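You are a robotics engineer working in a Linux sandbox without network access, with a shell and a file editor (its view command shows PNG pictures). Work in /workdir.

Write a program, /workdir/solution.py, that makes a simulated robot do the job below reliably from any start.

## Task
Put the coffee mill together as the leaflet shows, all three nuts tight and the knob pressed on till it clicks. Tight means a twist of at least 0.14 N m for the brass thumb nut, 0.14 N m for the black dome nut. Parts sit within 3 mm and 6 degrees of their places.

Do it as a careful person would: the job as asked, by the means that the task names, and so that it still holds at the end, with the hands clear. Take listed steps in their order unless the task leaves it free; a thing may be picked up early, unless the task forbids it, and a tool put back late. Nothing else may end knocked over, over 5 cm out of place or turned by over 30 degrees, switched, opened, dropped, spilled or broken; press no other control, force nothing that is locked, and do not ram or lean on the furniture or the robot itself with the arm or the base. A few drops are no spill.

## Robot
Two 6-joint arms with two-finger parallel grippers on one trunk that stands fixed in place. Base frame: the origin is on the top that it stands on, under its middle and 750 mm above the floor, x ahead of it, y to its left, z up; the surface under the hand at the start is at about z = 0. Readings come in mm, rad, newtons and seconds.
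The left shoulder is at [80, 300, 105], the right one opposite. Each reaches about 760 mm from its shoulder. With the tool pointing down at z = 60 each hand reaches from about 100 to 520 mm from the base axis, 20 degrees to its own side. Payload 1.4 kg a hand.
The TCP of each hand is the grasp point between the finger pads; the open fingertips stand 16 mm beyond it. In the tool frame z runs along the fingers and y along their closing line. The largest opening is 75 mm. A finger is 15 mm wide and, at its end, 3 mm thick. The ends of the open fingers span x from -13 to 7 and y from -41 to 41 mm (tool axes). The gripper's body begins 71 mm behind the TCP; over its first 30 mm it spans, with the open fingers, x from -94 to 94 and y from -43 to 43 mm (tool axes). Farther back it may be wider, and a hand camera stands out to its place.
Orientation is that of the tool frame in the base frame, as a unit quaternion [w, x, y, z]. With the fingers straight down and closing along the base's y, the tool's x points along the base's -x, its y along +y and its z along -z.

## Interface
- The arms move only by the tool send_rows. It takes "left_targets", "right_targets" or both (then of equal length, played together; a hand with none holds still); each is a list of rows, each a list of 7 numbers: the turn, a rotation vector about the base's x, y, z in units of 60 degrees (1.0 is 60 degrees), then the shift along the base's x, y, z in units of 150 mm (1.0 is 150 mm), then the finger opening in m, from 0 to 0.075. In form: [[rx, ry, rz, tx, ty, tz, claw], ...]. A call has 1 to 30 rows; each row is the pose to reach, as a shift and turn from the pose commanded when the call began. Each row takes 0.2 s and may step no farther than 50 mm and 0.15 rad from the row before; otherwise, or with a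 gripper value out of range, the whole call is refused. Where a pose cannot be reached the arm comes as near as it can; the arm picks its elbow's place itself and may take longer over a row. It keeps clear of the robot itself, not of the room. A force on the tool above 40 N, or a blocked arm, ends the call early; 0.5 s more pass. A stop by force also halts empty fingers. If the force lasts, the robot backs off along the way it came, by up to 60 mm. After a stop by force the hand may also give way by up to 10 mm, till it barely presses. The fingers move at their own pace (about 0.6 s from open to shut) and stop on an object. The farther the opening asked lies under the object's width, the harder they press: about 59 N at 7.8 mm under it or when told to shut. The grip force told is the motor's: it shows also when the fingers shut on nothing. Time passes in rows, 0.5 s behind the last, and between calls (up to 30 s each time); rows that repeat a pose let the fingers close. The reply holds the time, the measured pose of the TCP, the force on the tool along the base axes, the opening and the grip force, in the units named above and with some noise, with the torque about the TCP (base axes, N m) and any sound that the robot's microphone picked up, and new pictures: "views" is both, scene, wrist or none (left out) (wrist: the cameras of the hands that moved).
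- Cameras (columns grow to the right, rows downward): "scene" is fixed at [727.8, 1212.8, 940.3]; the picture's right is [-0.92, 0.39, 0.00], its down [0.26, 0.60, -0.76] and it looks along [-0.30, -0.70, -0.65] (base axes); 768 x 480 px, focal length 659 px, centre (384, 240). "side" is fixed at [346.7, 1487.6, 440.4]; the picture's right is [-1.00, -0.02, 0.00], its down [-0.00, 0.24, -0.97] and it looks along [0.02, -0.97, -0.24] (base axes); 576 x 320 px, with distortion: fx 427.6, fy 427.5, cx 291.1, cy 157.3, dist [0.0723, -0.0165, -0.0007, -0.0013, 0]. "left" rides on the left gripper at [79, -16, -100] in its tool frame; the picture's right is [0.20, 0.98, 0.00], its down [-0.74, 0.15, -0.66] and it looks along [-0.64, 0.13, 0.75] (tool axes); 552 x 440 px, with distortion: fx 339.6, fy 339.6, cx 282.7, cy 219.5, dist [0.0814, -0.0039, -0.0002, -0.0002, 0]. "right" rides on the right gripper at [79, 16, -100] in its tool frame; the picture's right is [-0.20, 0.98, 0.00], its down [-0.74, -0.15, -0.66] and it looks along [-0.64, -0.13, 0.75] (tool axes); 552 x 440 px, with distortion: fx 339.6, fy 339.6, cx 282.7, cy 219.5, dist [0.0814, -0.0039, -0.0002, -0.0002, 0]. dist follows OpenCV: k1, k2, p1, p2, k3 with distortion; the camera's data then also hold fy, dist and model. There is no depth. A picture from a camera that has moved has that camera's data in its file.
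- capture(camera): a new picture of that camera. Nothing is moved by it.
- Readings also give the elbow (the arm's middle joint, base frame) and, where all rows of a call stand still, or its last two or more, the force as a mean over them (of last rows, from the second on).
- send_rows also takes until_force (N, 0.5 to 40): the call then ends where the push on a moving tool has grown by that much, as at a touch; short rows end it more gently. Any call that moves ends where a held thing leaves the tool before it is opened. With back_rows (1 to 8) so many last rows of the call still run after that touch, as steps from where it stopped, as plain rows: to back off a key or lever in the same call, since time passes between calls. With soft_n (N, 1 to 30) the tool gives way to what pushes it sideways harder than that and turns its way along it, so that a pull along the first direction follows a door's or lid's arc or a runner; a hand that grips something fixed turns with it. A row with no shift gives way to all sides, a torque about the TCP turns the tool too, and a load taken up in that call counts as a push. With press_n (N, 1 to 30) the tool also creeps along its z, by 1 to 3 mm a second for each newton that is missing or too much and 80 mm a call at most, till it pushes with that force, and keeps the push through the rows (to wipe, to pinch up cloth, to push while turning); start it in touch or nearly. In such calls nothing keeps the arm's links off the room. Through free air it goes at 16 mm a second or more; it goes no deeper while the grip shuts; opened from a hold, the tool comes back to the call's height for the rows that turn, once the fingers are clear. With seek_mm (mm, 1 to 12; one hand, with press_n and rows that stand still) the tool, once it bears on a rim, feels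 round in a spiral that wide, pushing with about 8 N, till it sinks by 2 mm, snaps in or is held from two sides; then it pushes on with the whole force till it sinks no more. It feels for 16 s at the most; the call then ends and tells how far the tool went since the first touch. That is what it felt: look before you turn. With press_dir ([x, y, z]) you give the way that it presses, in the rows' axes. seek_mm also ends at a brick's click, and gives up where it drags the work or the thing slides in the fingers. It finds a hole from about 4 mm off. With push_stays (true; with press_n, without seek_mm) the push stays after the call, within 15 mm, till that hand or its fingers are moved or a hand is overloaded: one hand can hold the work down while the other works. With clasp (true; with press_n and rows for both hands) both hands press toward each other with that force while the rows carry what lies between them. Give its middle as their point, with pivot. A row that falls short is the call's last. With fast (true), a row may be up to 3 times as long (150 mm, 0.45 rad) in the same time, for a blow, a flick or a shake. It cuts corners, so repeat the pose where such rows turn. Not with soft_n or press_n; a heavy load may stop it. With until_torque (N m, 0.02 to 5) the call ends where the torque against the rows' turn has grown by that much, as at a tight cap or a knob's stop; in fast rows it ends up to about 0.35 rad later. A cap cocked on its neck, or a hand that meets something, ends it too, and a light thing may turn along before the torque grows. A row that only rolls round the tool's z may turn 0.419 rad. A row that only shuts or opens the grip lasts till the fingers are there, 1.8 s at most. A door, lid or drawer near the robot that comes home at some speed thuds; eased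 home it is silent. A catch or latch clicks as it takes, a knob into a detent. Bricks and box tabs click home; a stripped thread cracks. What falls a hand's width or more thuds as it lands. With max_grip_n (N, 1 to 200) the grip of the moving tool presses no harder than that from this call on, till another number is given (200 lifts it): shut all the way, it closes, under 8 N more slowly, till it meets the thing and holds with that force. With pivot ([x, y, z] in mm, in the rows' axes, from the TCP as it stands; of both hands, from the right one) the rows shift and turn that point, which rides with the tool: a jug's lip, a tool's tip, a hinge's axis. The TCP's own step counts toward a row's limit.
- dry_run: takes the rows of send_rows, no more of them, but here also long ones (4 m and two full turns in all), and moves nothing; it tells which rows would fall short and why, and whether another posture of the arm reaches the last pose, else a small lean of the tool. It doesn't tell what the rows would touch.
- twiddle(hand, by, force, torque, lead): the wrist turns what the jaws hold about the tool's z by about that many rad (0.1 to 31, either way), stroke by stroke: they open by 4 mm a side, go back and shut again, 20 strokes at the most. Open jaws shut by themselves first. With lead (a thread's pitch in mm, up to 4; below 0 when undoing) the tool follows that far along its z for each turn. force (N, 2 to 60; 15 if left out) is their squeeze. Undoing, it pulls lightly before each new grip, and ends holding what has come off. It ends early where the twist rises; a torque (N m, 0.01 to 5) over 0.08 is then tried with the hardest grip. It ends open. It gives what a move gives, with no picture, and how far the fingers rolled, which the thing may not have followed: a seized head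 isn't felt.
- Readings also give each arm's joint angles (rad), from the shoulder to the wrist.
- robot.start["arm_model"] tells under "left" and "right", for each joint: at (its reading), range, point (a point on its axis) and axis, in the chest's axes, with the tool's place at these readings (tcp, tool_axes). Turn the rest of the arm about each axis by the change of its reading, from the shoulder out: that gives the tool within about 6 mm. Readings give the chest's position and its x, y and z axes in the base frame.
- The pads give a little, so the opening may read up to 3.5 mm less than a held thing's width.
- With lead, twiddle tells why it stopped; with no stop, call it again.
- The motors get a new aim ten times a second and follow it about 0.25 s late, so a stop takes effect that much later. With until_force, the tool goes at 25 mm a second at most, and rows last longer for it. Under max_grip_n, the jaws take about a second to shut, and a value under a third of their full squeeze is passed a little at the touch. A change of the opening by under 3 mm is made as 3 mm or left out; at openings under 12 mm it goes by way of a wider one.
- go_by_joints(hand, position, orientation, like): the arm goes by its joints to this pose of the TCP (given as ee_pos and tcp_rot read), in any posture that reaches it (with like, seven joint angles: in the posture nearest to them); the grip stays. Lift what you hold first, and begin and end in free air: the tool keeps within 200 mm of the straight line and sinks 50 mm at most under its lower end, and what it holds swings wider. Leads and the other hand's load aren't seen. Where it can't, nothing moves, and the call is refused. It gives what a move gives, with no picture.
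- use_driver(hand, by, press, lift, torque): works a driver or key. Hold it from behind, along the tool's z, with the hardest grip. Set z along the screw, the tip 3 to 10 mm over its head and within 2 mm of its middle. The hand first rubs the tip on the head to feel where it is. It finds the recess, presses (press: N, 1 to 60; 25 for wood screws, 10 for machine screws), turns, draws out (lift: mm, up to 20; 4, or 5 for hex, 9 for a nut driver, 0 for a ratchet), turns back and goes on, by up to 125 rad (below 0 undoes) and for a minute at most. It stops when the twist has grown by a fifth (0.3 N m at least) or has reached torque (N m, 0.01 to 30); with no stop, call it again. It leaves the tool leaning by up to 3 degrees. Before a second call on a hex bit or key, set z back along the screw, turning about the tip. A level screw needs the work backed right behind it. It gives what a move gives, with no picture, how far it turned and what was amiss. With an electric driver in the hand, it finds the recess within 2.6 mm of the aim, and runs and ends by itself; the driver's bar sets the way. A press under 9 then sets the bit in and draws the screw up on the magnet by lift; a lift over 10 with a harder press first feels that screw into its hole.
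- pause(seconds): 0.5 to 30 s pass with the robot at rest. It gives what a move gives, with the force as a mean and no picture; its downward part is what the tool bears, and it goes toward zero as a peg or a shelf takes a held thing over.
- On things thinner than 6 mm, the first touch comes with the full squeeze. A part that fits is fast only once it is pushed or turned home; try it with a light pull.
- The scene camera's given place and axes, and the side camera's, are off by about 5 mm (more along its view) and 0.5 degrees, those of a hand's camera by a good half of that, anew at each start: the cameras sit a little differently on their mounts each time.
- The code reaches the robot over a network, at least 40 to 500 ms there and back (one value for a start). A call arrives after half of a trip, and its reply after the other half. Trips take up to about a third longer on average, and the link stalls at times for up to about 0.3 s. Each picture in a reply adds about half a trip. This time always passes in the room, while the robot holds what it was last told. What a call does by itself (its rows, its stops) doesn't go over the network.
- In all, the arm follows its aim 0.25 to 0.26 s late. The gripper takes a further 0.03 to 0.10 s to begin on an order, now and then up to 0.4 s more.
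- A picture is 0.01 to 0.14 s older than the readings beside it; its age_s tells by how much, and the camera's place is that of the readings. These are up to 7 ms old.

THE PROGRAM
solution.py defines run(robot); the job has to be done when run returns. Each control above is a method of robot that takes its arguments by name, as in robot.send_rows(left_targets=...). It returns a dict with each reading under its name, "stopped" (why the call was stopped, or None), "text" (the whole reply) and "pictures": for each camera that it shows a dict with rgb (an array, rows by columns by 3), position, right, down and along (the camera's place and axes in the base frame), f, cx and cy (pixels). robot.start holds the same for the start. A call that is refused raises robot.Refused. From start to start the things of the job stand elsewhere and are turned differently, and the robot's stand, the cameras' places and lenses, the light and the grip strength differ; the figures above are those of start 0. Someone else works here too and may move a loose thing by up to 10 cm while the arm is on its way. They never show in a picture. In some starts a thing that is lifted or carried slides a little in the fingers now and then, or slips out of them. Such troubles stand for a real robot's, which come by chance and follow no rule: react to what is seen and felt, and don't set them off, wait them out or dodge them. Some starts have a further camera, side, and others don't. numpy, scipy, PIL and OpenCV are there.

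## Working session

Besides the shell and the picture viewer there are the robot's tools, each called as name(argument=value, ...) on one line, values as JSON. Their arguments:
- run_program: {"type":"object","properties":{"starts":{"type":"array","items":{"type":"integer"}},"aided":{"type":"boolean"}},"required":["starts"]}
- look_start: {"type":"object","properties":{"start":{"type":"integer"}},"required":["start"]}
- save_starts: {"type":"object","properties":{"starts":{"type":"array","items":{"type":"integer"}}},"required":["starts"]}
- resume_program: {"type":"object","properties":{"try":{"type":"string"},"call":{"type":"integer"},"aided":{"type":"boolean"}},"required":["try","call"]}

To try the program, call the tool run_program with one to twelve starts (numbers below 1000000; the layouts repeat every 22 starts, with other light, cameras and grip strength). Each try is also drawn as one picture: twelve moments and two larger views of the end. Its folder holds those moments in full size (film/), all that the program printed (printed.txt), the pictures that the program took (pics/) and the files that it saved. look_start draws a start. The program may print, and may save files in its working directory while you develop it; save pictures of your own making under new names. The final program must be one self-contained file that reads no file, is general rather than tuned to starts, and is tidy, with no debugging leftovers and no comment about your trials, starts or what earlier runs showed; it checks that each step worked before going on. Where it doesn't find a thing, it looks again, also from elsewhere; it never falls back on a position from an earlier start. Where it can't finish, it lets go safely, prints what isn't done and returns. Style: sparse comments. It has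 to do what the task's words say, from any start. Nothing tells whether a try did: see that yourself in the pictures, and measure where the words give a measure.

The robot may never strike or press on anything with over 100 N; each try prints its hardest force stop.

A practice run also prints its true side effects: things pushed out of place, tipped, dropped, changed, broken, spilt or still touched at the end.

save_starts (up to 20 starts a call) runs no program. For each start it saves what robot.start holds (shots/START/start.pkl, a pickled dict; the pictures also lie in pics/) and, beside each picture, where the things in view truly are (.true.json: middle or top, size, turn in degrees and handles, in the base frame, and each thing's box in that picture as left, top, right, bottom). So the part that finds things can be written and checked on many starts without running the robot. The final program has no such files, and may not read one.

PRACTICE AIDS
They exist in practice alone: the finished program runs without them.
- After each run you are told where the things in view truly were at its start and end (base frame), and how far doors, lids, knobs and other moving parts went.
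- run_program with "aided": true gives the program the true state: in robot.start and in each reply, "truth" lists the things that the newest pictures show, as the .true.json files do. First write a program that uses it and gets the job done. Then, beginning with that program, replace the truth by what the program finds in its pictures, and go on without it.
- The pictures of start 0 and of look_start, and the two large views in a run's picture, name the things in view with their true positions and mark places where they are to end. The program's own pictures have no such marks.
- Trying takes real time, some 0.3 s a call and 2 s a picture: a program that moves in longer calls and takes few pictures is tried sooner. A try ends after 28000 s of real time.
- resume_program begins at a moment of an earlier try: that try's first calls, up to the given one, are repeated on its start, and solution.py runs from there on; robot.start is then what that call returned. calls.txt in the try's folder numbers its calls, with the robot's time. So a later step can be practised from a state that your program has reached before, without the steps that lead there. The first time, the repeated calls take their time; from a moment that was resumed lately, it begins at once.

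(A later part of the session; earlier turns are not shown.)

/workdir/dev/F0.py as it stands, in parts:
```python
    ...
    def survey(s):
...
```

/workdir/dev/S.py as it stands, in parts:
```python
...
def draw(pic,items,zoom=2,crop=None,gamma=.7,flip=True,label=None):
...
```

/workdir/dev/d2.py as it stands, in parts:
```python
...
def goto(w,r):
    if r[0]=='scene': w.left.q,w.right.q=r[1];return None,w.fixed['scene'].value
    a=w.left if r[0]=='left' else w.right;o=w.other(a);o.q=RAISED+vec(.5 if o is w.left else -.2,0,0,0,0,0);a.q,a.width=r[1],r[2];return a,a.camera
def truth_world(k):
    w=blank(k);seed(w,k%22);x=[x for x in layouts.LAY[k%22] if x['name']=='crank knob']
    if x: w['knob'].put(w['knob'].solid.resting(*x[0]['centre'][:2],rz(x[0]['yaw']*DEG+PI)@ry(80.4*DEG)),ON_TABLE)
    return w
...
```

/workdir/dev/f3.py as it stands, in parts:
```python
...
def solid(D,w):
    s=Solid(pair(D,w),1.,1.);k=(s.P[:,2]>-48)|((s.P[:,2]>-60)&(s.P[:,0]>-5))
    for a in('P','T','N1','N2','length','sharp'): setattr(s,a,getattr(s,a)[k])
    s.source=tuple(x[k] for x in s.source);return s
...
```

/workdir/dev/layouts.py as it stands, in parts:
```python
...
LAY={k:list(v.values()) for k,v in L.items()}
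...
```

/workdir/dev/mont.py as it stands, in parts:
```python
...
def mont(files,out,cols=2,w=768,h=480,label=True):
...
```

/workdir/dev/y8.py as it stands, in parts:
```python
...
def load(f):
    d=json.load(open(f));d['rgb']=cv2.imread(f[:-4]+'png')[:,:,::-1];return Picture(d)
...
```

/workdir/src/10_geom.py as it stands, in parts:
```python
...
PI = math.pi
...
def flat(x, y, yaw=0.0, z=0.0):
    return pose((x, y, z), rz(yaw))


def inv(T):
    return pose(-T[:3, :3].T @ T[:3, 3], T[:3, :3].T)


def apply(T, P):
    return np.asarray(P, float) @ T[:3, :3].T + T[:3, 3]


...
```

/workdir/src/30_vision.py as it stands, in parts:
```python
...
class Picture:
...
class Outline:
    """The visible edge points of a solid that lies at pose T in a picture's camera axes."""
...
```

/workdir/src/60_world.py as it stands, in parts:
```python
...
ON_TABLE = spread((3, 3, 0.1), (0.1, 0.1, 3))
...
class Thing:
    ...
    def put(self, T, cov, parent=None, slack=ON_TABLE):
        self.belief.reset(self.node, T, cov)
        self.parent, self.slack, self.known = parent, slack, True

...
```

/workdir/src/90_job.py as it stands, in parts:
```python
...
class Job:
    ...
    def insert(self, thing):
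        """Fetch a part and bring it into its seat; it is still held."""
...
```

```bash
cd /workdir && for f in dev/H.py dev/F0.py dev/x10.py dev/build.py dev/ed.py dev/d2.py dev/d3.py dev/d4.py dev/S.py dev/p1.py dev/lg.sh dev/tb.sh; do echo "#### $f"; cat $f; done
```

```text
#### dev/H.py


# ================= dev harness
import pickle, time, os, builtins, sys
np.set_printoptions(precision=2, suppress=True, linewidth=220)
_log = open('log.txt', 'w')
def P_(*a): builtins.print(*a, file=_log, flush=True)
TRUE = {'coffee mill body':'body','grounds drawer':'drawer','ring burr':'ring','burr spindle':'spindle','copper hopper':'hopper','hopper lid':'lid','grind wheel':'wheel','steel crank':'crank','brass thumb nut':'nut','black dome nut':'dome','crank knob':'knob','leaflet':'easel','spindle block':'block'}
class Proxy:
    def __init__(s, robot, n=0): s._r=robot; s.start=robot.start; s.Refused=robot.Refused; s.n=n; s.truth=robot.start.get('truth'); s.t0=time.time(); s.last=None
    def __getattr__(s, k):
        f=getattr(s._r,k)
        def g(**kw):
            r=f(**kw); s.n+=1
            if r.get('truth'): s.truth=r['truth']
            if k not in('capture','dry_run'):
                s.last=r; h='right' if 'right_targets' in kw and 'left_targets' not in kw else kw.get('hand','left')
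                extra=[l for l in r['text'].split('\n') if l!=r['stopped'] and not l.startswith(('stops so far','time_s','left_','right_','chest','left joints','right joints')) and l]
                if VERBOSE or extra or r['stopped']: P_('  #%d %s t%.0f n%d'%(s.n,k[:4],r.get('time_s',0),len(kw.get(h+'_targets',[]))),h[0],r.get(h+'_ee_pos'),'F',r.get(h+'_mean force',r.get(h+'_force')),'T',r.get(h+'_torque'),'w',r.get(h+'_width'),r.get(h+'_grip_force'),r['stopped'] or '',*extra)
            return r
        return g
VERBOSE=False
def f6(d): return np.asarray(d)*[1,1,1,57.3,57.3,57.3]
def draw_(pic, items, name):
    im=(255*(pic.rgb[:,:,::-1]/255.)**.7).astype('uint8'); im=cv2.resize(im,None,fx=2,fy=2,interpolation=cv2.INTER_CUBIC)
    for uv,c in items:
        for u,v in (uv+.5)*2-.5: cv2.circle(im,(int(round(u)),int(round(v))),0,c,-1)
    if pic.size[0]==552: im=im[::-1,::-1]
    os.makedirs('o',exist_ok=True); cv2.imwrite('o/%s.jpg'%name,im,[1,90])
LAST=[None]
locate0=locate
def locate(*a):
    LAST[0]=f=locate0(*a);return f
measure0=World.measure
def measure(self,pic,camera,thing,arm=None,*a,**k):
    if not hasattr(pic,'n'): pic.n=self.robot.n; pic.items=[]
    before=inv(camera().T)@thing.T; W0=thing.node.T; f=measure0(self,pic,camera,thing,arm,*a,**k); T=inv(camera().T)@thing.T
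    o=Outline(pic,thing.solid,T,self.screens(camera().T,arm,thing),1500)
    if len(o.P): pic.items.append((o.place(T)[0],(0,0,255) if f else (255,0,255))); draw_(pic,pic.items,'%04d'%pic.n)
    if f: P_('   see#%d'%pic.n,thing.name,'s%.2f p%.2f'%(f.score,f.part),'inn',f6(twist(before,f.T)).round(1),'MOVED' if f.moved else '')
    elif LAST[0]: P_('   see#%d'%pic.n,thing.name,'FAILED %.2f p%.2f'%(LAST[0].score,o.shown/o.whole),f6(twist(before,LAST[0].T)).round(1))
    return f
World.measure=measure
def bbox_mid(t): return apply(t.T,t.solid.middle)
def versus(w,*names):
    for n in names:
        t=w[n]; c=[x for x in w.robot.truth or [] if TRUE.get(x['name'])==n.split()[0]]
        if c:
            x=min(c,key=lambda x:norm(x['centre']-bbox_mid(t))); P_('   truth',n,x['centre'],x['yaw'],x['tilt'],x['foot_top_z'],'est-true',(bbox_mid(t)-x['centre']).round(1),'yaw %.1f tilt %.1f'%(yaw_of(t.T)/DEG,tilt_of(t.T)/DEG))
def true_pose(x,solid):
    R=rz(x['yaw']*DEG)
    if TRUE[x['name']]=='knob' and x['tilt']>45: R=R@rx(KNOB_SIGN*x['tilt']*DEG) if KNOB_AXIS=='x' else R@ry(KNOB_SIGN*x['tilt']*DEG)
    T=pose(x['centre']-R@solid.middle,R)
    if x['tilt']<5 and x['foot_top_z'][0]<1: T[2,3]=0
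    return T
KNOB_SIGN=1;KNOB_AXIS='y'
def seed(w,layout):
    sys.path.insert(0,'/workdir/dev'); import layouts; k=1
    for x in layouts.LAY[layout]:
        n=TRUE.get(x['name'])
        if n=='nut': n='nut %d'%k; k+=1
        if n: w[n].put(true_pose(x,w[n].solid),spread((1,1,.1),(.1,.1,1)))
    T=w['spindle'].T; w['block'].put(flat(T[0,3],T[1,3],yaw_of(T)),spread((1,1,.1),(.1,.1,1))); w['spindle'].put(pose((0,0,14)),spread((.4,.4,.1),(.5,.5,3)),w['block'],spread((.4,.4,.1),(.5,.5,3)))
def ck(w,name,job=None):
    S=dict(n=w.robot.n,cov=w.belief.cov,nodes=[(n.T,n.total) for n in w.belief.nodes],fixed=list(w.fixed),
      things={k:(t.parent and t.parent.name,t.known,t.done,t.slack) for k,t in w.things.items()},
      arms=[(a.q,a.aim,a.bias,a.visited,a.opening,a.held and a.held.name,(a.held_width,a.load)) for a in w.arms])
    pickle.dump(S,open('ck_%s.pkl'%name,'wb'));save_arm(); P_('== CK',name,'call',w.robot.n,'real %.0f'%(time.time()-w.robot.t0))
def restore(robot,path):
    S=pickle.load(open(path,'rb')); r=Proxy(robot,S['n']); st=pickle.load(open(os.path.dirname(path)+'/start.pkl','rb')); pickle.dump(st,open('start.pkl','wb'))
    r.start=st; w=World(r); w.belief.cov=S['cov']
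    for n,(T,x) in zip(w.belief.nodes,S['nodes']): n.T,n.total=T,x
    by={**w.things,'left':w.left,'right':w.right,None:None}
    for k,(p,kn,d,sl) in S['things'].items(): t=w[k]; t.parent,t.known,t.done,t.slack=by[p],kn,d,sl
    for a,(q,aim,b,v,o,h,g) in zip(w.arms,S['arms']):
        if 'left_ee_pos' in robot.start: a.read(robot.start)
        else: a.width=max(o,20)
        a.q,a.aim,a.bias,a.visited,a.opening,a.held,(a.held_width,a.load)=q,aim,b,v,o,by[h],g
    return w
def fresh(robot):
    pickle.dump(robot.start,open('start.pkl','wb')); return World(Proxy(robot))

ARM=[]
send0=Arm.send
def send(self,aims,*a,**k):
    q0,a0=self.q,self.aim;ok=send0(self,aims,*a,**k);ARM.append((self.robot.n,self.name,q0,a0,np.array(aims),self.q,ok,self.held and self.held.name,self.force,k));return ok
Arm.send=send
def save_arm(): pickle.dump(ARM,open('arm.pkl','wb'))
def layout_of(robot):
    sys.path.insert(0,'/workdir/dev'); import layouts
    b=[x for x in robot.start['truth'] if x['name']=='coffee mill body'][0]
    return min(range(22),key=lambda k:min(norm(np.subtract(x['centre'],b['centre'])) for x in layouts.LAY[k] if x['name']==b['name']))
#### dev/F0.py
# ---- stub finder (truth) and tracing
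def tr(cls,name,show=lambda s,r,*a,**k:''):
    f=getattr(cls,name)
    def g(s,*a,**k):
        r=f(s,*a,**k)
        try: x=show(s,r,*a,**k)
        except Exception as e: x='?'+repr(e)
        if x is not None: P_(' ',name,x)
        return r
    setattr(cls,name,g)
def pol(w,T): d=T[:3,3]-w.left.base[:3,3];return '%d/%d/%d'%(math.hypot(*d[:2]),bearing(d)/DEG,yaw_of(T)/DEG)
def mv(m): return m and '%s %s w%.0f lean%.0f q%s'%(m.thing.name,m.arm.name,m.hold.width,math.acos(-m.G[2,2])/DEG,m.arm.solve(m.thing.T@m.G,0))
tr(Planner,'to_seat',lambda s,r,t:mv(r) or 'none '+t.name)
tr(Planner,'to_spot',lambda s,r,t,*a:r and mv(r)+' to '+pol(s.world,r.goal)+' tilt%d'%(tilt_of(r.goal)/DEG) or 'none '+t.name)
tr(Planner,'choose_site',lambda s,r:(r,pol(s.world,s.world['body'].T),pol(s.world,s.site)))
tr(Job,'take',lambda s,r,m:(r,m.thing.name,m.arm.width,'level %.1f/%.1f'%(min(apply(inv(m.hold.frame)@inv(m.thing.T)@m.arm.T,[(-5.4,0,TIP),(5.9,0,TIP)])[:,2]),m.hold.level),'call',s.world.robot.n,'t',s.world.robot.last['time_s'],versus(s.world,m.thing.name)))
tr(Planner,'raking',lambda s,r,t,*a:r and (t.name,pol(s.world,t.T),r[1],'lean',math.acos(-r[2][2,2])/DEG,r[2][:3,3],r[3]))
tr(Job,'put',lambda s,r,m:(m.thing.name,f6(twist(m.goal,m.thing.T)).round(1),versus(s.world,m.thing.name)))
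tr(Job,'seated',lambda s,r,a,t,*k:(r,t.name,t.node.T[:3,3]-SEATS[t.name].place,'tilt %.1f'%(tilt_of(t.node.T)/DEG),versus(s.world,t.name)))
tr(Fitting,'sink',lambda s,r,h:'%.1f %s F%s'%(h,f6(s.offset()).round(1),s.arm.force))
tr(Fitting,'peck',lambda s,r,g:(g,r,f6(s.offset()).round(1)))
tr(Fitting,'press',lambda s,r:(r,f6(s.offset()).round(1)))
tr(Turning,'stroke',lambda s,r,a,b,f,*k,**kk:'%d>%d at %d f%s %s tq %.2f w%.1f'%(a/DEG,b/DEG,s.at/DEG,f,r,s.arm.torque[2],s.arm.width))
tr(Fitting,'rub',lambda s,r,g,*a:(g,r,f6(s.offset()).round(1)))
tr(Turning,'tighten',lambda s,r:(r,s.thing.name,s.arm.name,s.G[2,2]))
if 'Finder' not in globals():
  class Finder:
    def __init__(s,w): s.world=w
    def survey(s):
        w=s.world;seed(w,layout_of(w.robot))
        for a in w.arms:
            w.gauge_camera(a,Picture(w.robot.start['pictures'][a.name]));a.anchor(a.q);a.follow([a.q+vec(0,-.15,-.09,0,0,0),RAISED+a.q*(1,0,0,0,0,0)])
        for n in ('easel',):
            if not w[n].known: w[n].put(flat(600,400,-PI/2),ON_TABLE)
        w.park(w.right);a=w.left
        for t in (w['body'],w['drawer']):
            q=w.vantage(a,t.middle,unit((t.middle-a.base[:3,3])*(1,1,0))-1.3*UP,260,[t])
            if q is not None: w.travel(a,q);w.look(a,*w.near(t.middle),keen=[t])
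        s.turn(w['knob'],w['knob'].middle)
    def turn(s,t,m):
        w=s.world;a=w.left if m[1]>-50 else w.right;q=w.vantage(a,m,unit((m-a.base[:3,3])*(1,1,0))-1.3*UP,200,[t])
        if q is None: q=vec(bearing(m-a.base[:3,3])+.8,.15,1.64,1.21,-1,1.85)
        w.travel(a,q);pic=w.snap(a);best=[]
        for tilt in t.solid.tilts:
          for y in TURNS if tilt else [0]:
            T=t.solid.resting(m[0],m[1],y,tilt);t.put(T,t.solid.sliding(T,2,6));U=a.camera().inverse()@t.tool()
            f=locate(pic,t.solid,U.T,w.belief.spread(U),w.screens(a.camera().T,a,t),w.rng)
            if f: best.append((f.score,T))
        sc,T=max(best,key=lambda b:b[0]);t.lay(T,2);w.sight(pic,a,t);P_('knob',sc,bearing(T[:3,2])/DEG,[x['yaw'] for x in w.robot.truth if x['name']=='crank knob'])
    def find_lost(s):
        w=s.world
        for t in w.things.values():
            if t.known: continue
            for a in w.arms: w.park(a)
            old=w.robot.truth;new=w.robot.capture(camera='scene')['truth']
            c=[x for x in new+old if TRUE.get(x['name'])==t.kind and not any(o.known and o.kind==t.kind and norm(o.middle-x['centre'])<12 for o in w.things.values())]
            P_('LOST',t.name,t.middle,c[:1])
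            if not c: raise Stuck('stub cannot find '+t.name)
            if t.name=='knob': s.turn(t,vec(*c[0]['centre']))
            elif t.name=='spindle': w['block'].lay(flat(*c[0]['centre'][:2],c[0]['yaw']*DEG),2);t.known=True
            else: t.lay(true_pose(c[0],t.solid),2)
def ck(w,name,job):
    S=dict(n=w.robot.n,cov=w.belief.cov,nodes=[(n.T,n.total) for n in w.belief.nodes],site=job.planner.site,table=job.planner.table,
      things={k:(t.parent and t.parent.name,t.known,t.done,t.slack) for k,t in w.things.items()},
      arms=[(a.q,a.aim,a.bias,a.visited,a.opening,a.held and a.held.name,(a.held_width,a.load)) for a in w.arms])
    pickle.dump(S,open('ck_%s.pkl'%name.replace(' ',''),'wb'));save_arm(); P_('== CK',name,'call',w.robot.n,'t',w.robot.last['time_s'],'real %.0f'%(time.time()-w.robot.t0))
def make_job(robot,path=None):
    if path:
        w=restore(robot,path);S=pickle.load(open(path,'rb'));job=Job.__new__(Job);job.world=w;job.planner=Planner(w);job.finder=Finder(w);job.planner.site,job.planner.table=S['site'],S['table'];job.undo={};job.troubles=0
    else:
        pickle.dump(robot.start,open('start.pkl','wb'));job=Job(Proxy(robot))
    return job
#### dev/x10.py
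advance0=Job.advance
def advance(s):
    w=s.world
    if not w['body'].done and not hasattr(s,'ck0'): s.ck0=1;ck(w,'survey',s)
    n=next((n for n in ('body',*SEATS) if not w[n].done),'end');r=advance0(s);ck(w,n,s);return r
Job.advance=advance
def attempt(s,action):
    import traceback
    try: action();return True
    except (Stuck,s.world.robot.Refused) as e:
        P_('!! TROUBLE',repr(e),'call',s.world.robot.n,' '.join(f.name for f in traceback.extract_tb(e.__traceback__) if f.name not in('g','attempt')));print(e);return False
Job.attempt=attempt
def run(robot):
    job=make_job(robot,globals().get('RESUME'))
    try: job.run()
    finally: save_arm()
    P_('crank error',job.crank_error()/DEG);print('t',job.world.robot.last['time_s'])
#### dev/build.py
import glob,sys
def source(extra=''):
    return ''.join(open(f).read() for f in sorted(glob.glob('/workdir/src/*.py')))+extra
if __name__=='__main__':
    open('/workdir/solution.py','w').write(source(''.join(open(f).read() for f in sys.argv[1:])))
#### dev/ed.py
def sub(f,a,b):
    f='/workdir/'+f;s=open(f).read(); assert s.count(a)==1,(f,a,s.count(a)); open(f,'w').write(s.replace(a,b))
def between(f,a,b,new):
    f='/workdir/'+f;s=open(f).read(); i=s.index(a); j=s.index(b,i) if b else len(s); open(f,'w').write(s[:i]+new+s[j:])
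#### dev/d2.py
from d1 import *
import layouts
measure0_=measure0;World.measure=measure0;locate=locate0
def blank(k):
    st=pickle.load(open('/workdir/runs/023_start%d/start.pkl'%k,'rb'));w=World(Proxy(Fake(st)))
    for a in w.arms: w.gauge_camera(a,Picture(st['pictures'][a.name]))
    return w
def goto(w,r):
    if r[0]=='scene': w.left.q,w.right.q=r[1];return None,w.fixed['scene'].value
    a=w.left if r[0]=='left' else w.right;o=w.other(a);o.q=RAISED+vec(.5 if o is w.left else -.2,0,0,0,0,0);a.q,a.width=r[1],r[2];return a,a.camera
def truth_world(k):
    w=blank(k);seed(w,k%22);x=[x for x in layouts.LAY[k%22] if x['name']=='crank knob']
    if x: w['knob'].put(w['knob'].solid.resting(*x[0]['centre'][:2],rz(x[0]['yaw']*DEG+PI)@ry(80.4*DEG)),ON_TABLE)
    return w
if __name__=='__main__':
  out={}
  for k in map(int,sys.argv[1:]):
    w=truth_world(k);S=survey(k);P=[Picture(r[3]) for r in S];rec=[]
    for it in range(2):
      for i in [13,1,2,0,9,8,7,6,5,4,3,10,11,12]:
        a,cam=goto(w,S[i])
        for t in sorted(w.things.values(),key=lambda t:-t.solid.radius):
            if t.known and t.name!='easel':
                f=w.measure(P[i],cam,t,a)
                if it:
                    T=f.T if f else inv(cam().T)@t.T;o=Outline(P[i],t.solid,T,w.screens(cam().T,a,t))
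                    if o.shown>.85*o.whole and apply(T,t.solid.middle)[2]>20: rec.append((i,t.name,T,f.score if f else 0,cam().T))
    print(k,len(rec),sum(r[3]==0 for r in rec),[n for n in w.things if w[n].known and not any(r[1]==n and r[0]<13 and r[3] for r in rec)],flush=True)
    pickle.dump(rec,open('/workdir/view/lab%d.pkl'%k,'wb'))
#### dev/d3.py
from d2 import *
def regions(pic,solid,T):
    uv=pic.project(apply(T,solid.hull));pad=6+.12*np.ptp(uv,axis=0).max();lo,hi=uv.min(0)-pad,uv.max(0)+pad
    uv=np.stack(np.meshgrid(*np.linspace(lo,hi,30).T),-1).reshape(-1,2);uv=uv[pic.within(uv)]
    far=norm(apply(T,solid.middle));P=apply(inv(T),pic.rays(uv)*(far+2*solid.radius));eye=inv(T)[:3,3];px=far/pic.focal[0]
    return uv[solid.hides(P,eye,-.5)],uv[solid.hides(P,eye,6*px+3)&~solid.hides(P,eye,2.5*px)]
if __name__=='__main__':
  K=kit();rows={}
  for k in range(110,122):
    S=survey(k);P=[Picture(r[3]) for r in S];H=[np.dstack(hues(p)).astype('float32') for p in P]
    for i,n,T,s,C in pickle.load(open('/workdir/view/lab%d.pkl'%k,'rb')):
        if not s: continue
        a,b=regions(P[i],K[n.split()[0]],T)
        if len(a)<3 or len(b)<3: continue
        a,b=P[i].sample(H[i],a),P[i].sample(H[i],b);ref=np.median(b,0);rows.setdefault(n.split()[0],[]).append([*(np.median(a,0)-ref),*ref,s,i==13,np.median(abs(b[:,0]-ref[0]))])
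  for n,r in rows.items():
    r=np.array(r);print('%-8s%3d'%(n,len(r)),*['%s[%5.2f %5.2f %5.2f %5.2f %5.2f]'%(l,*np.percentile(r[:,j],(0,10,50,90,100))) for j,l in ((0,'g'),(1,'w'),(2,'l'),(6,'s'))])
  r=np.vstack([np.array(v) for v in rows.values()]);print(np.percentile(r[:,[3,4,5,8]],(0,2,10,50,90,100),axis=0).T.round(3))
#### dev/d4.py
from d2 import *
def where(fit,v): return apply(v.camera@fit.T,fit.solid.middle)
if __name__=='__main__':
  idx=[int(x) for x in sys.argv[1].split(',')]
  for k in map(int,sys.argv[2:]):
    w=truth_world(k);S=survey(k);lab=pickle.load(open('/workdir/view/lab%d.pkl'%k,'rb'));true={n:t.T for n,t in w.things.items() if t.known}
    for i in idx:
        a,cam=goto(w,S[i]);p=Picture(S[i][3]);t0=time.time();out=[]
        for t in w.things.values(): t.known=False
        v=View(w,p,cam(),a)
        for n,t in w.things.items():
            if n=='spindle': t.known=True;continue
            if n=='nut 2': continue
            F=v.sightings(t,vec(300,200),650,t.solid.attitudes(1))
            tr=[apply(T,t.solid.middle) for m,T in true.items() if m.split()[0]==t.kind];s=''
            for f in F[:3]:
                d=min([norm(where(f,v)[:2]-m[:2]) for m in tr] or [999]);e=wrap(yaw_of(v.camera@f.T)-yaw_of(true[n]),2*PI/(t.solid.turns if n!='body' else 2)) if t.solid.turns and n in true else 0
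                if d<30 or f.worth>.3: s+='%s%d'%('+' if d<30 and abs(e)<.2 else '~' if d<30 else '-',100*f.worth)
            out.append(n[:2]+s);t.known=n in true
        print(k,i,*out,'t%.0f'%(time.time()-t0),flush=True)
#### dev/S.py
import glob as _g,pickle,time,sys,os
for _f in sorted(_g.glob('/workdir/src/*.py')): exec(compile(open(_f).read(),_f,'exec'))
np.set_printoptions(precision=2,suppress=True,linewidth=200)
from mont import mont
def draw(pic,items,zoom=2,crop=None,gamma=.7,flip=True,label=None):
    im=(255*(pic.rgb[:,:,::-1]/255.)**gamma).astype('uint8');pts=[]
    for solid,T,*scr in items:
        o=Outline(pic,solid,T,scr[0] if scr else (),most=2000);pts.append(o.place(T)[0])
    P=np.vstack(pts) if pts else np.zeros((0,2))
    if crop is None: crop=(0,0,*pic.size)
    elif isinstance(crop,int):
        if not len(P): return np.zeros((50,50,3),'uint8')
        lo=np.maximum(P.min(0)-crop,0).astype(int);hi=(P.max(0)+crop).astype(int);crop=(*lo,*hi)
    im=im[crop[1]:crop[3],crop[0]:crop[2]]
    if zoom>20: zoom=zoom/max(im.shape[:2])
    im=cv2.resize(im,None,fx=zoom,fy=zoom,interpolation=cv2.INTER_CUBIC)
    for k,p in enumerate(pts):
        for u,v in (p-crop[:2]+.5)*zoom-.5: cv2.circle(im,(int(round(u)),int(round(v))),0,[(0,0,255),(0,255,0),(255,0,255),(0,255,255),(255,255,0)][k%5],-1)
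    im=im[::-1,::-1].copy() if flip else im
    if label: cv2.putText(im,str(label),(3,14),0,.5,(0,255,255),1)
    return im
def rectify(pic,T,o,a,b,ra,rb,s=4,grid=10,gamma=.7):
    A,B=np.meshgrid(np.arange(ra[0],ra[1],1/s),np.arange(rb[1],rb[0],-1/s))
    uv=pic.project(apply(T,vec(*o)+A[...,None]*vec(*a)+B[...,None]*vec(*b))).astype(np.float32)
    im=cv2.remap((255*(pic.rgb[:,:,::-1]/255.)**gamma).astype('uint8'),uv,None,cv2.INTER_CUBIC)
    for x in range(int(np.ceil(ra[0]/grid))*grid,int(ra[1]),grid):
        for y in range(int(np.ceil(rb[0]/grid))*grid,int(rb[1])+1,grid):
            cv2.drawMarker(im,(int((x-ra[0])*s),int((rb[1]-y)*s)),(0,0,255) if x and y else (0,255,0),0,3)
        if x%(2*grid)==0: cv2.putText(im,str(x),(int((x-ra[0])*s)-8,im.shape[0]-3),0,.33,(0,255,255))
    for y in range(int(np.ceil(rb[0]/grid))*grid,int(rb[1])+1,grid): cv2.putText(im,str(y),(0,int((rb[1]-y)*s)+3),0,.33,(0,255,255))
    return im
def coarse(pic,solid,T,cov,screens=(),reach=45,n=4,rolls=(0,)):
    c=apply(T,solid.middle);uv=pic.project(c);c0=[]
    for a in rolls:
        T1=turned(T,unit(c)*a,c);o=Outline(pic,solid,T1,screens,200)
        for s,d in peaks(o.slide(T1,reach,2),n):
            c0.append((s,turned(T1,np.cross(unit(c),pic.rays(uv+d)),np.zeros(3))))
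    c0.sort(key=lambda x:-x[0])
    return max((Fit(pic,solid,T1,T1,cov,screens) for s,T1 in c0[:n]),key=lambda f:f.score)
def boot(pic,solid,T,screens=(),n=30,mm=9,deg=3,seed=0,reach=60):
    rng=np.random.default_rng(seed);c=apply(T,solid.middle);uv=pic.project(c);c0=[]
    for k in range(n):
        T1=turned(T,rng.normal(size=3)*deg*DEG*(k>0),c);T1=shifted(T1,unit(c)*rng.normal()*mm*(k>0));o=Outline(pic,solid,T1,screens,200)
        if len(o.P)<6: continue
        for s,d in peaks(o.slide(T1,reach,3),2):
            c0.append((s,turned(T1,np.cross(unit(c),pic.rays(uv+d)),np.zeros(3))))
    c0.sort(key=lambda x:-x[0])
    return max((Fit(pic,solid,T1,T1,spread(8,5),screens,(6,4,2.5,1.5,1)) for s,T1 in c0[:6]),key=lambda f:f.score)
def dims_fit(make,D,free,views,cov,iters=4,widths=None,sd=2.):
    """views: dicts with pic,T,prior,screens. Refines D[free] and the poses together."""
    for it in range(iters):
        width=widths[it] if widths else max(1,3*.6**it)
        sol=make(D);E0=np.vstack([p.edges() for p in sol.pieces_for(D)]) if hasattr(sol,'pieces_for') else np.vstack([p.edges() for p in sol.pieces])
        row,t=sol.source;pts=lambda E:E[row,0]+(E[row,1]-E[row,0])*t[:,None]
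        dP=np.stack([(pts(np.vstack([p.edges() for p in make({**D,k:D[k]+.01},True)]))-pts(E0))/.01 for k in free],2)
        n=len(free);Hh=np.eye(n)/sd**2;b=np.zeros(n);keep=[]
        for v in views:
            c=v.get('cov',cov);f=Fit(v['pic'],sol,v['T'],v['prior'],c,v.get('screens',()),(width*1.5,width));v['T']=f.T;v['score']=f.score;v['fit']=f
            if f.shown==0: continue
            o=f.outline;J,off,lk=o.equations(f.T,width);w=o.weight*lk/(lk+.15)/(12*(.4*width)**2)
            K=np.einsum('ij,ijk->ik',J[:,:3],dP[o.index]);st=np.linalg.inv(c)
            A=np.linalg.inv(J.T@(J*w[:,None])+st);Bm=J.T@(K*w[:,None]);g=J.T@(w*off)+st@twist(f.T,v['prior'])
            Hh+=K.T@(K*w[:,None])-Bm.T@A@Bm;b+=K.T@(w*off)-Bm.T@A@g
        d=np.linalg.solve(Hh,b);s=np.sqrt(np.diag(np.linalg.inv(Hh)))
        for k,x in zip(free,d): D[k]+=x
    print(' '.join('%s=%.2f(%.2f)'%(k,D[k],x) for k,x in zip(free,s)));print('scores',np.array([v['score'] for v in views]))
    return make(D)
#### dev/p1.py
from O import *
def world(k):
    st=pickle.load(open('/workdir/shots/%d/start.pkl'%k,'rb'));w=World(Proxy(Fake(st)));seed(w,k)
    if not w['easel'].known: w['easel'].put(flat(561,344,-PI/2),ON_TABLE)
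    for a in w.arms: a.q=a.aim=a.rest
    K=w['knob'];m=K.middle;R=rz(yaw_of(K.T) if 0 else np.random.default_rng(k).uniform(-3,3))@ry(80.4*DEG);T=pose(m-R@K.solid.middle,R);T[2,3]-=apply(T,K.solid.hull)[:,2].min();K.put(T,ON_TABLE)
    return w
def pol(w,T): d=T[:3,3]-w.left.base[:3,3];return '%d/%d/%d'%(math.hypot(*d[:2]),bearing(d)/DEG,yaw_of(T)/DEG)
if __name__=='__main__':
  for k in map(int,sys.argv[1:]):
    w=world(k);P=Planner(w);P.mark_table();t0=time.time();out=[]
    def shift(m): m.thing.put(m.goal,ON_TABLE);out.append('[%s %s>%s%s]'%(m.arm.name[0],m.thing.name,pol(w,m.goal),'L'*(tilt_of(m.goal)>.3)))
    try:
        was=pol(w,w['body'].T);mv=P.choose_site();out.append('site %s>%s t%.0f'%(was,pol(w,P.site) if mv else '',time.time()-t0))
        for t,b,_ in list(P.in_the_way(P.site[None],np.array([mv]))):
            if b[0]:
                m=P.to_spot(t)
                if m: shift(m)
                else: out.append('NOCLEAR '+t.name)
        if mv:
            m=P.to_site(P.site)
            if not m: out.append('NOWAY')
            w['body'].put(P.site,ON_TABLE)
        w['body'].done=True
        for n in SEATS:
            t=w[n]
            if not t.known: continue
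            for i in range(4):
                m=P.to_seat(t)
                if m: break
                r=P.to_spot(t) or P.to_clear(t)
                if not r: break
                shift(r)
            if m: out.append('%s:%s%d'%(n[:2],m.arm.name[0],math.acos(-m.G[2,2])/DEG))
            else: out.append('FAIL '+n)
            t.put(m.goal if m and n!='crank' else pose(SEATS[n].place) if n!='spindle' else pose(SEATS[n].place),ON_TABLE,w[SEATS[n].parent]);t.done=True
            if n=='spindle': t.node.T=pose(SEATS[n].place)
            if t.kind in('nut','dome'): p=P.turning(t,P.site,P.mill(P.site)+[(x.solid,x.T) for x in P.loose()]);out.append('(%s%d)'%(p[1].name[0],(p[3][0]-p[3][1])/DEG) if p else 'NOTURN')
    except Stuck as e: out.append(str(e))
    print(k,*out,'t%.0f'%(time.time()-t0),flush=True)
#### dev/lg.sh
#!/bin/bash
# lg.sh run start n [all]
f=runs/$(printf %03d $1)_start$2/log.txt
if [ -n "$4" ]; then sed '/^Traceback/,$d' $f; else sed '/^Traceback/,$d' $f | grep -v "^   see.* s0"; fi | cut -c1-200 | tail -${3:-20}
sed -n '/^Traceback/,$p' $f | grep -E "^  File|Stuck|Error|Slipped" | sed -E 's/.*in //' | grep -v "^g$" | tr '\n' ' '; echo
#### dev/tb.sh
#!/bin/bash
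# tb.sh run start n-th-trouble lines-before
f=runs/$(printf %03d $1)_start$2/log.txt
grep -v "^   see.* s0" $f | sed -E 's/ *stops so far.*//; s/the commanded pose is now the measured one//; s/np.float64//g; s/approached as far as the arm can: //' | grep -vE "^  #.* w [0-9.]+ [0-9.]+ *$" | awk -v n=$3 '{print} /^!! TROUBLE/{k++; if(k==n) exit}' | tail -${4:-8} | cut -c1-${5:-250}
```

```bash
cd /workdir && cat dev/d1.py dev/O.py dev/mont.py; python - <<'E'
import sys;sys.path.insert(0,'dev')
import layouts,numpy as np,pickle
for k in range(22):
    L=layouts.LAY[k];e=[x for x in L if x['name']=='leaflet']
    st=pickle.load(open('shots/%d/start.pkl'%k,'rb'));p=st['pictures']['scene'];c=np.array(p['position']);a=np.array(p['along']);hit=c-a*c[2]/a[2]
    P=np.array([x['centre'] for x in L if x['name']!='leaflet'])
    print(k,[(np.round(x['centre']).astype(int).tolist(),round(x['yaw'])) for x in e],'cam',c.round().astype(int),'hit',hit[:2].round().astype(int),'parts',P[:,:2].min(0).round().astype(int),P[:,:2].max(0).round().astype(int),'side' in st['pictures'])
E
```

```text
from O import *
def survey(k): return pickle.load(open('/workdir/runs/023_start%d/survey.pkl'%k,'rb'))
GX,GY=np.meshgrid(np.arange(120,560,12),np.arange(-100,620,12));ZONE=np.c_[GX.ravel(),GY.ravel(),0*GX.ravel()]
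def hues(pic):
    t=cv2.GaussianBlur(pic.tone,(0,0),1.0);return t[...,1]-(t[...,0]+t[...,2])/2,t[...,0]-t[...,2],t.mean(2)
if __name__=='__main__':
    ims=[]
    for k in range(110,122):
        p=Picture(survey(k)[-1][3]);g,wm,l=hues(p);uv=p.project(apply(inv(p.given),ZONE));uv=uv[p.within(uv)].astype(int);s=np.c_[g[uv[:,1],uv[:,0]],wm[uv[:,1],uv[:,0]],l[uv[:,1],uv[:,0]]]
        g0=np.median(s[:,0]);t=s[abs(s[:,0]-g0)<.05];print(k,np.percentile(t,(2,50,98),axis=0).T.ravel())
        fg=np.clip(np.maximum(abs(g-g0)/.1,(wm-np.percentile(t[:,1],85))/.3),0,1)
        if k in (111,112,114,115,117,121): ims+=[p.rgb[:,:,::-1],np.repeat((fg*255).astype('uint8')[...,None],3,2)]
    mont(ims,'/workdir/view/a.png',4,480,300)
from S import *
os.makedirs('/tmp/off',exist_ok=True);os.chdir('/tmp/off')
exec(open('/workdir/dev/H.py').read())
P_=print
class Fake:
    Refused=Exception
    def __init__(s,start): s.start=start
    def dry_run(s,**k): return {'text':''}
def off(path):
    path='/workdir/runs/'+path
    st=pickle.load(open(os.path.dirname(path)+'/start.pkl','rb'));return restore(Fake(st),path)
import sys,cv2,numpy as np
def mont(files,out,cols=2,w=768,h=480,label=True):
    ims=[]
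    for f in files:
        im=cv2.imread(f) if isinstance(f,str) else f
        s=min(w/im.shape[1],h/im.shape[0])
        im=cv2.resize(im,None,fx=s,fy=s,interpolation=cv2.INTER_AREA if s<1 else cv2.INTER_CUBIC)
        c=np.zeros((h,w,3),np.uint8); c[:im.shape[0],:im.shape[1]]=im[:h,:w]
        if label and isinstance(f,str): cv2.putText(c,f[-40:],(3,14),0,0.45,(0,255,255),1)
        ims.append(c)
    while len(ims)%cols: ims.append(np.zeros((h,w,3),np.uint8))
    cv2.imwrite(out,np.vstack([np.hstack(ims[i:i+cols]) for i in range(0,len(ims),cols)]))
if __name__=='__main__':
    mont(sys.argv[5:],sys.argv[1],int(sys.argv[2]),int(sys.argv[3]),int(sys.argv[4]))
0 [([609, 32, 133], -130)] cam [ 728 1213  940] hit [296 204] parts [ 15 -66] [690 561] True
1 [] cam [ 423 1210 1184] hit [157 376] parts [  34 -380] [441 725] True
2 [([598, 88, 133], -128)] cam [-667  122 1077] hit [444 231] parts [ -3 -49] [701 577] True
3 [([458, -35, 133], -136)] cam [-425  207  837] hit [213 197] parts [-94 -61] [593 560] True
4 [([549, 258, 133], -95)] cam [ -97 -525  815] hit [385 322] parts [  -6 -330] [474 719] True
5 [([550, -15, 133], -134)] cam [852 416 941] hit [261 292] parts [ -92 -361] [618 464] True
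6 [([527, 165, 133], -89)] cam [-512 1370 1407] hit [340 244] parts [  49 -430] [506 734] True
7 [([523, 281, 133], -94)] cam [-420 1029  725] hit [227 347] parts [  95 -430] [369 789] True
8 [([530, -30, 133], -131)] cam [923 390 961] hit [281 267] parts [ -92 -361] [701 612] True
9 [([554, -21, 133], -131)] cam [ 268 -396  937] hit [311 192] parts [ -92 -361] [775 554] True
10 [([558, -34, 133], -132)] cam [ 463 1256  955] hit [345 173] parts [-104 -361] [708 572] True
11 [([561, 344, 133], -92)] cam [-111  990  943] hit [215 353] parts [  68 -330] [411 792] True
12 [([534, 280, 133], -81)] cam [-456  929  846] hit [282 370] parts [  64 -330] [348 918] True
13 [([530, 9, 133], -138)] cam [-256 -261  838] hit [177 250] parts [  52 -146] [728 482] True
14 [([530, 362, 133], -97)] cam [ -64  393 1219] hit [228 301] parts [  97 -430] [397 740] True
15 [([530, 94, 133], -95)] cam [-256 -419 1020] hit [320 -53] parts [ 141 -670] [421 480] True
16 [([499, -77, 133], -132)] cam [-552  -28  720] hit [412 238] parts [ -92 -361] [668 548] True
17 [([535, 379, 133], -91)] cam [-183 1223 1318] hit [173 296] parts [  -1 -380] [392 821] True
18 [] cam [-316 1453 1042] hit [184 439] parts [  69 -280] [401 902] True
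19 [([513, 63, 133], -140)] cam [-238  201  969] hit [336 223] parts [-34 -99] [797 531] True
20 [([539, 467, 133], -84)] cam [-242 1092  822] hit [213 341] parts [ 115 -380] [351 871] True
21 [([509, -3, 133], -133)] cam [-506  131  679] hit [428 183] parts [ -92 -290] [685 617] True
```

```bash
cd /workdir && ls runs | tail -40 | tr '\n' ' '; du -sh runs; df -h . | tail -1; ls view | head -50 | tr '\n' ' '
```

```text
020_start11 021_start11 022_start11 023_start110 023_start111 023_start112 023_start113 023_start114 023_start115 023_start116 023_start117 023_start118 023_start119 023_start120 023_start121 024_start10 024_start16 024_start4 024_start7 025_start0 025_start10 025_start16 025_start3 025_start4 025_start7 026_start7 027_start0 027_start10 027_start16 027_start4 027_start5 027_start7 028_start220 028_start222 028_start228 028_start229 028_start230 028_start232 028_start233 028_start236 2.0G	runs
/dev/vda        252G  3.7G   78G   5% /
a.png b.png c.png lab110.pkl lab111.pkl lab112.pkl lab113.pkl lab114.pkl lab115.pkl lab116.pkl lab117.pkl lab118.pkl lab119.pkl lab120.pkl lab121.pkl 
```

```bash
cd /workdir/dev && cat > e1.py <<'E'
from d2 import *
ims=[]
for k in range(110,122):
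    w=truth_world(k);S=survey(k);e=w['easel']
    if not e.known: e.put(flat(540,380,-PI/2),ON_TABLE)
    best=[]
    for i in range(14):
        a,cam=goto(w,S[i]);p=Picture(S[i][3]);T=inv(cam().T)@e.T;o=Outline(p,e.solid,T,())
        best.append((o.shown/o.whole if apply(T,e.solid.middle)[2]>20 else 0,i,p,T))
    if k in (110,112,114,115,117,121):
        b=max(best[:13],key=lambda b:b[0]);ims+=[draw(best[13][2],[(e.solid,best[13][3])],1,flip=False,label=k),draw(b[2],[(e.solid,b[3])],1,label='%d %d'%(k,b[1]))]
    print(k,[round(b[0],1) for b in best])
mont(ims,'/workdir/view/a.png',4,500,330)
E
OMP_NUM_THREADS=1 python e1.py
```

```text
110 [np.float64(0.1), np.float64(0.0), np.float64(0.0), np.float64(0.0), np.float64(0.0), np.float64(0.0), np.float64(0.1), np.float64(0.2), np.float64(0.0), np.float64(0.1), np.float64(0.1), np.float64(0.0), np.float64(0.2), np.float64(1.0)]
111 [np.float64(0.1), np.float64(0.1), np.float64(0.0), np.float64(0.0), np.float64(0.0), np.float64(0.2), np.float64(0.3), np.float64(0.1), np.float64(0.0), np.float64(0.2), np.float64(0.0), np.float64(0.0), np.float64(0.0), np.float64(1.0)]
112 [np.float64(0.1), np.float64(0.0), np.float64(0.0), np.float64(0.0), np.float64(0.0), np.float64(0.0), np.float64(0.1), np.float64(0.3), np.float64(0.0), np.float64(0.1), np.float64(0.1), np.float64(0.0), np.float64(0.1), np.float64(1.0)]
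113 [np.float64(0.2), np.float64(0.0), np.float64(0.0), np.float64(0.0), np.float64(0.0), np.float64(0.0), np.float64(0.2), np.float64(0.2), np.float64(0.2), np.float64(0.2), np.float64(0.3), np.float64(0.1), np.float64(0.3), np.float64(0.9)]
114 [np.float64(0.1), np.float64(0.0), np.float64(0.0), np.float64(0.0), np.float64(0.0), np.float64(0.2), np.float64(0.3), np.float64(0.2), np.float64(0.0), np.float64(0.2), np.float64(0.0), np.float64(0.0), np.float64(0.0), np.float64(1.0)]
115 [np.float64(0.1), np.float64(0.0), np.float64(0.0), np.float64(0.0), np.float64(0.0), np.float64(0.0), np.float64(0.1), np.float64(0.2), np.float64(0.1), np.float64(0.2), np.float64(0.2), np.float64(0.0), np.float64(0.3), np.float64(1.0)]
116 [np.float64(0.1), np.float64(0.0), np.float64(0.0), np.float64(0.0), np.float64(0.0), np.float64(0.1), np.float64(0.3), np.float64(0.4), np.float64(0.0), np.float64(0.2), np.float64(0.0), np.float64(0.0), np.float64(0.1), np.float64(1.0)]
117 [np.float64(0.1), np.float64(0.1), np.float64(0.0), np.float64(0.0), np.float64(0.0), np.float64(0.2), np.float64(0.3), np.float64(0.2), np.float64(0.0), np.float64(0.2), np.float64(0.0), np.float64(0.0), np.float64(0.0), np.float64(1.0)]
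118 [np.float64(0.1), np.float64(0.0), np.float64(0.0), np.float64(0.0), np.float64(0.0), np.float64(0.0), np.float64(0.1), np.float64(0.2), np.float64(0.1), np.float64(0.2), np.float64(0.2), np.float64(0.0), np.float64(0.3), np.float64(1.0)]
119 [np.float64(0.1), np.float64(0.0), np.float64(0.0), np.float64(0.0), np.float64(0.0), np.float64(0.0), np.float64(0.1), np.float64(0.2), np.float64(0.1), np.float64(0.2), np.float64(0.2), np.float64(0.0), np.float64(0.3), np.float64(1.0)]
120 [np.float64(0.1), np.float64(0.0), np.float64(0.0), np.float64(0.0), np.float64(0.0), np.float64(0.0), np.float64(0.1), np.float64(0.2), np.float64(0.1), np.float64(0.1), np.float64(0.2), np.float64(0.0), np.float64(0.3), np.float64(1.0)]
121 [np.float64(0.1), np.float64(0.1), np.float64(0.0), np.float64(0.0), np.float64(0.0), np.float64(0.2), np.float64(0.3), np.float64(0.1), np.float64(0.0), np.float64(0.2), np.float64(0.0), np.float64(0.0), np.float64(0.0), np.float64(1.0)]
```

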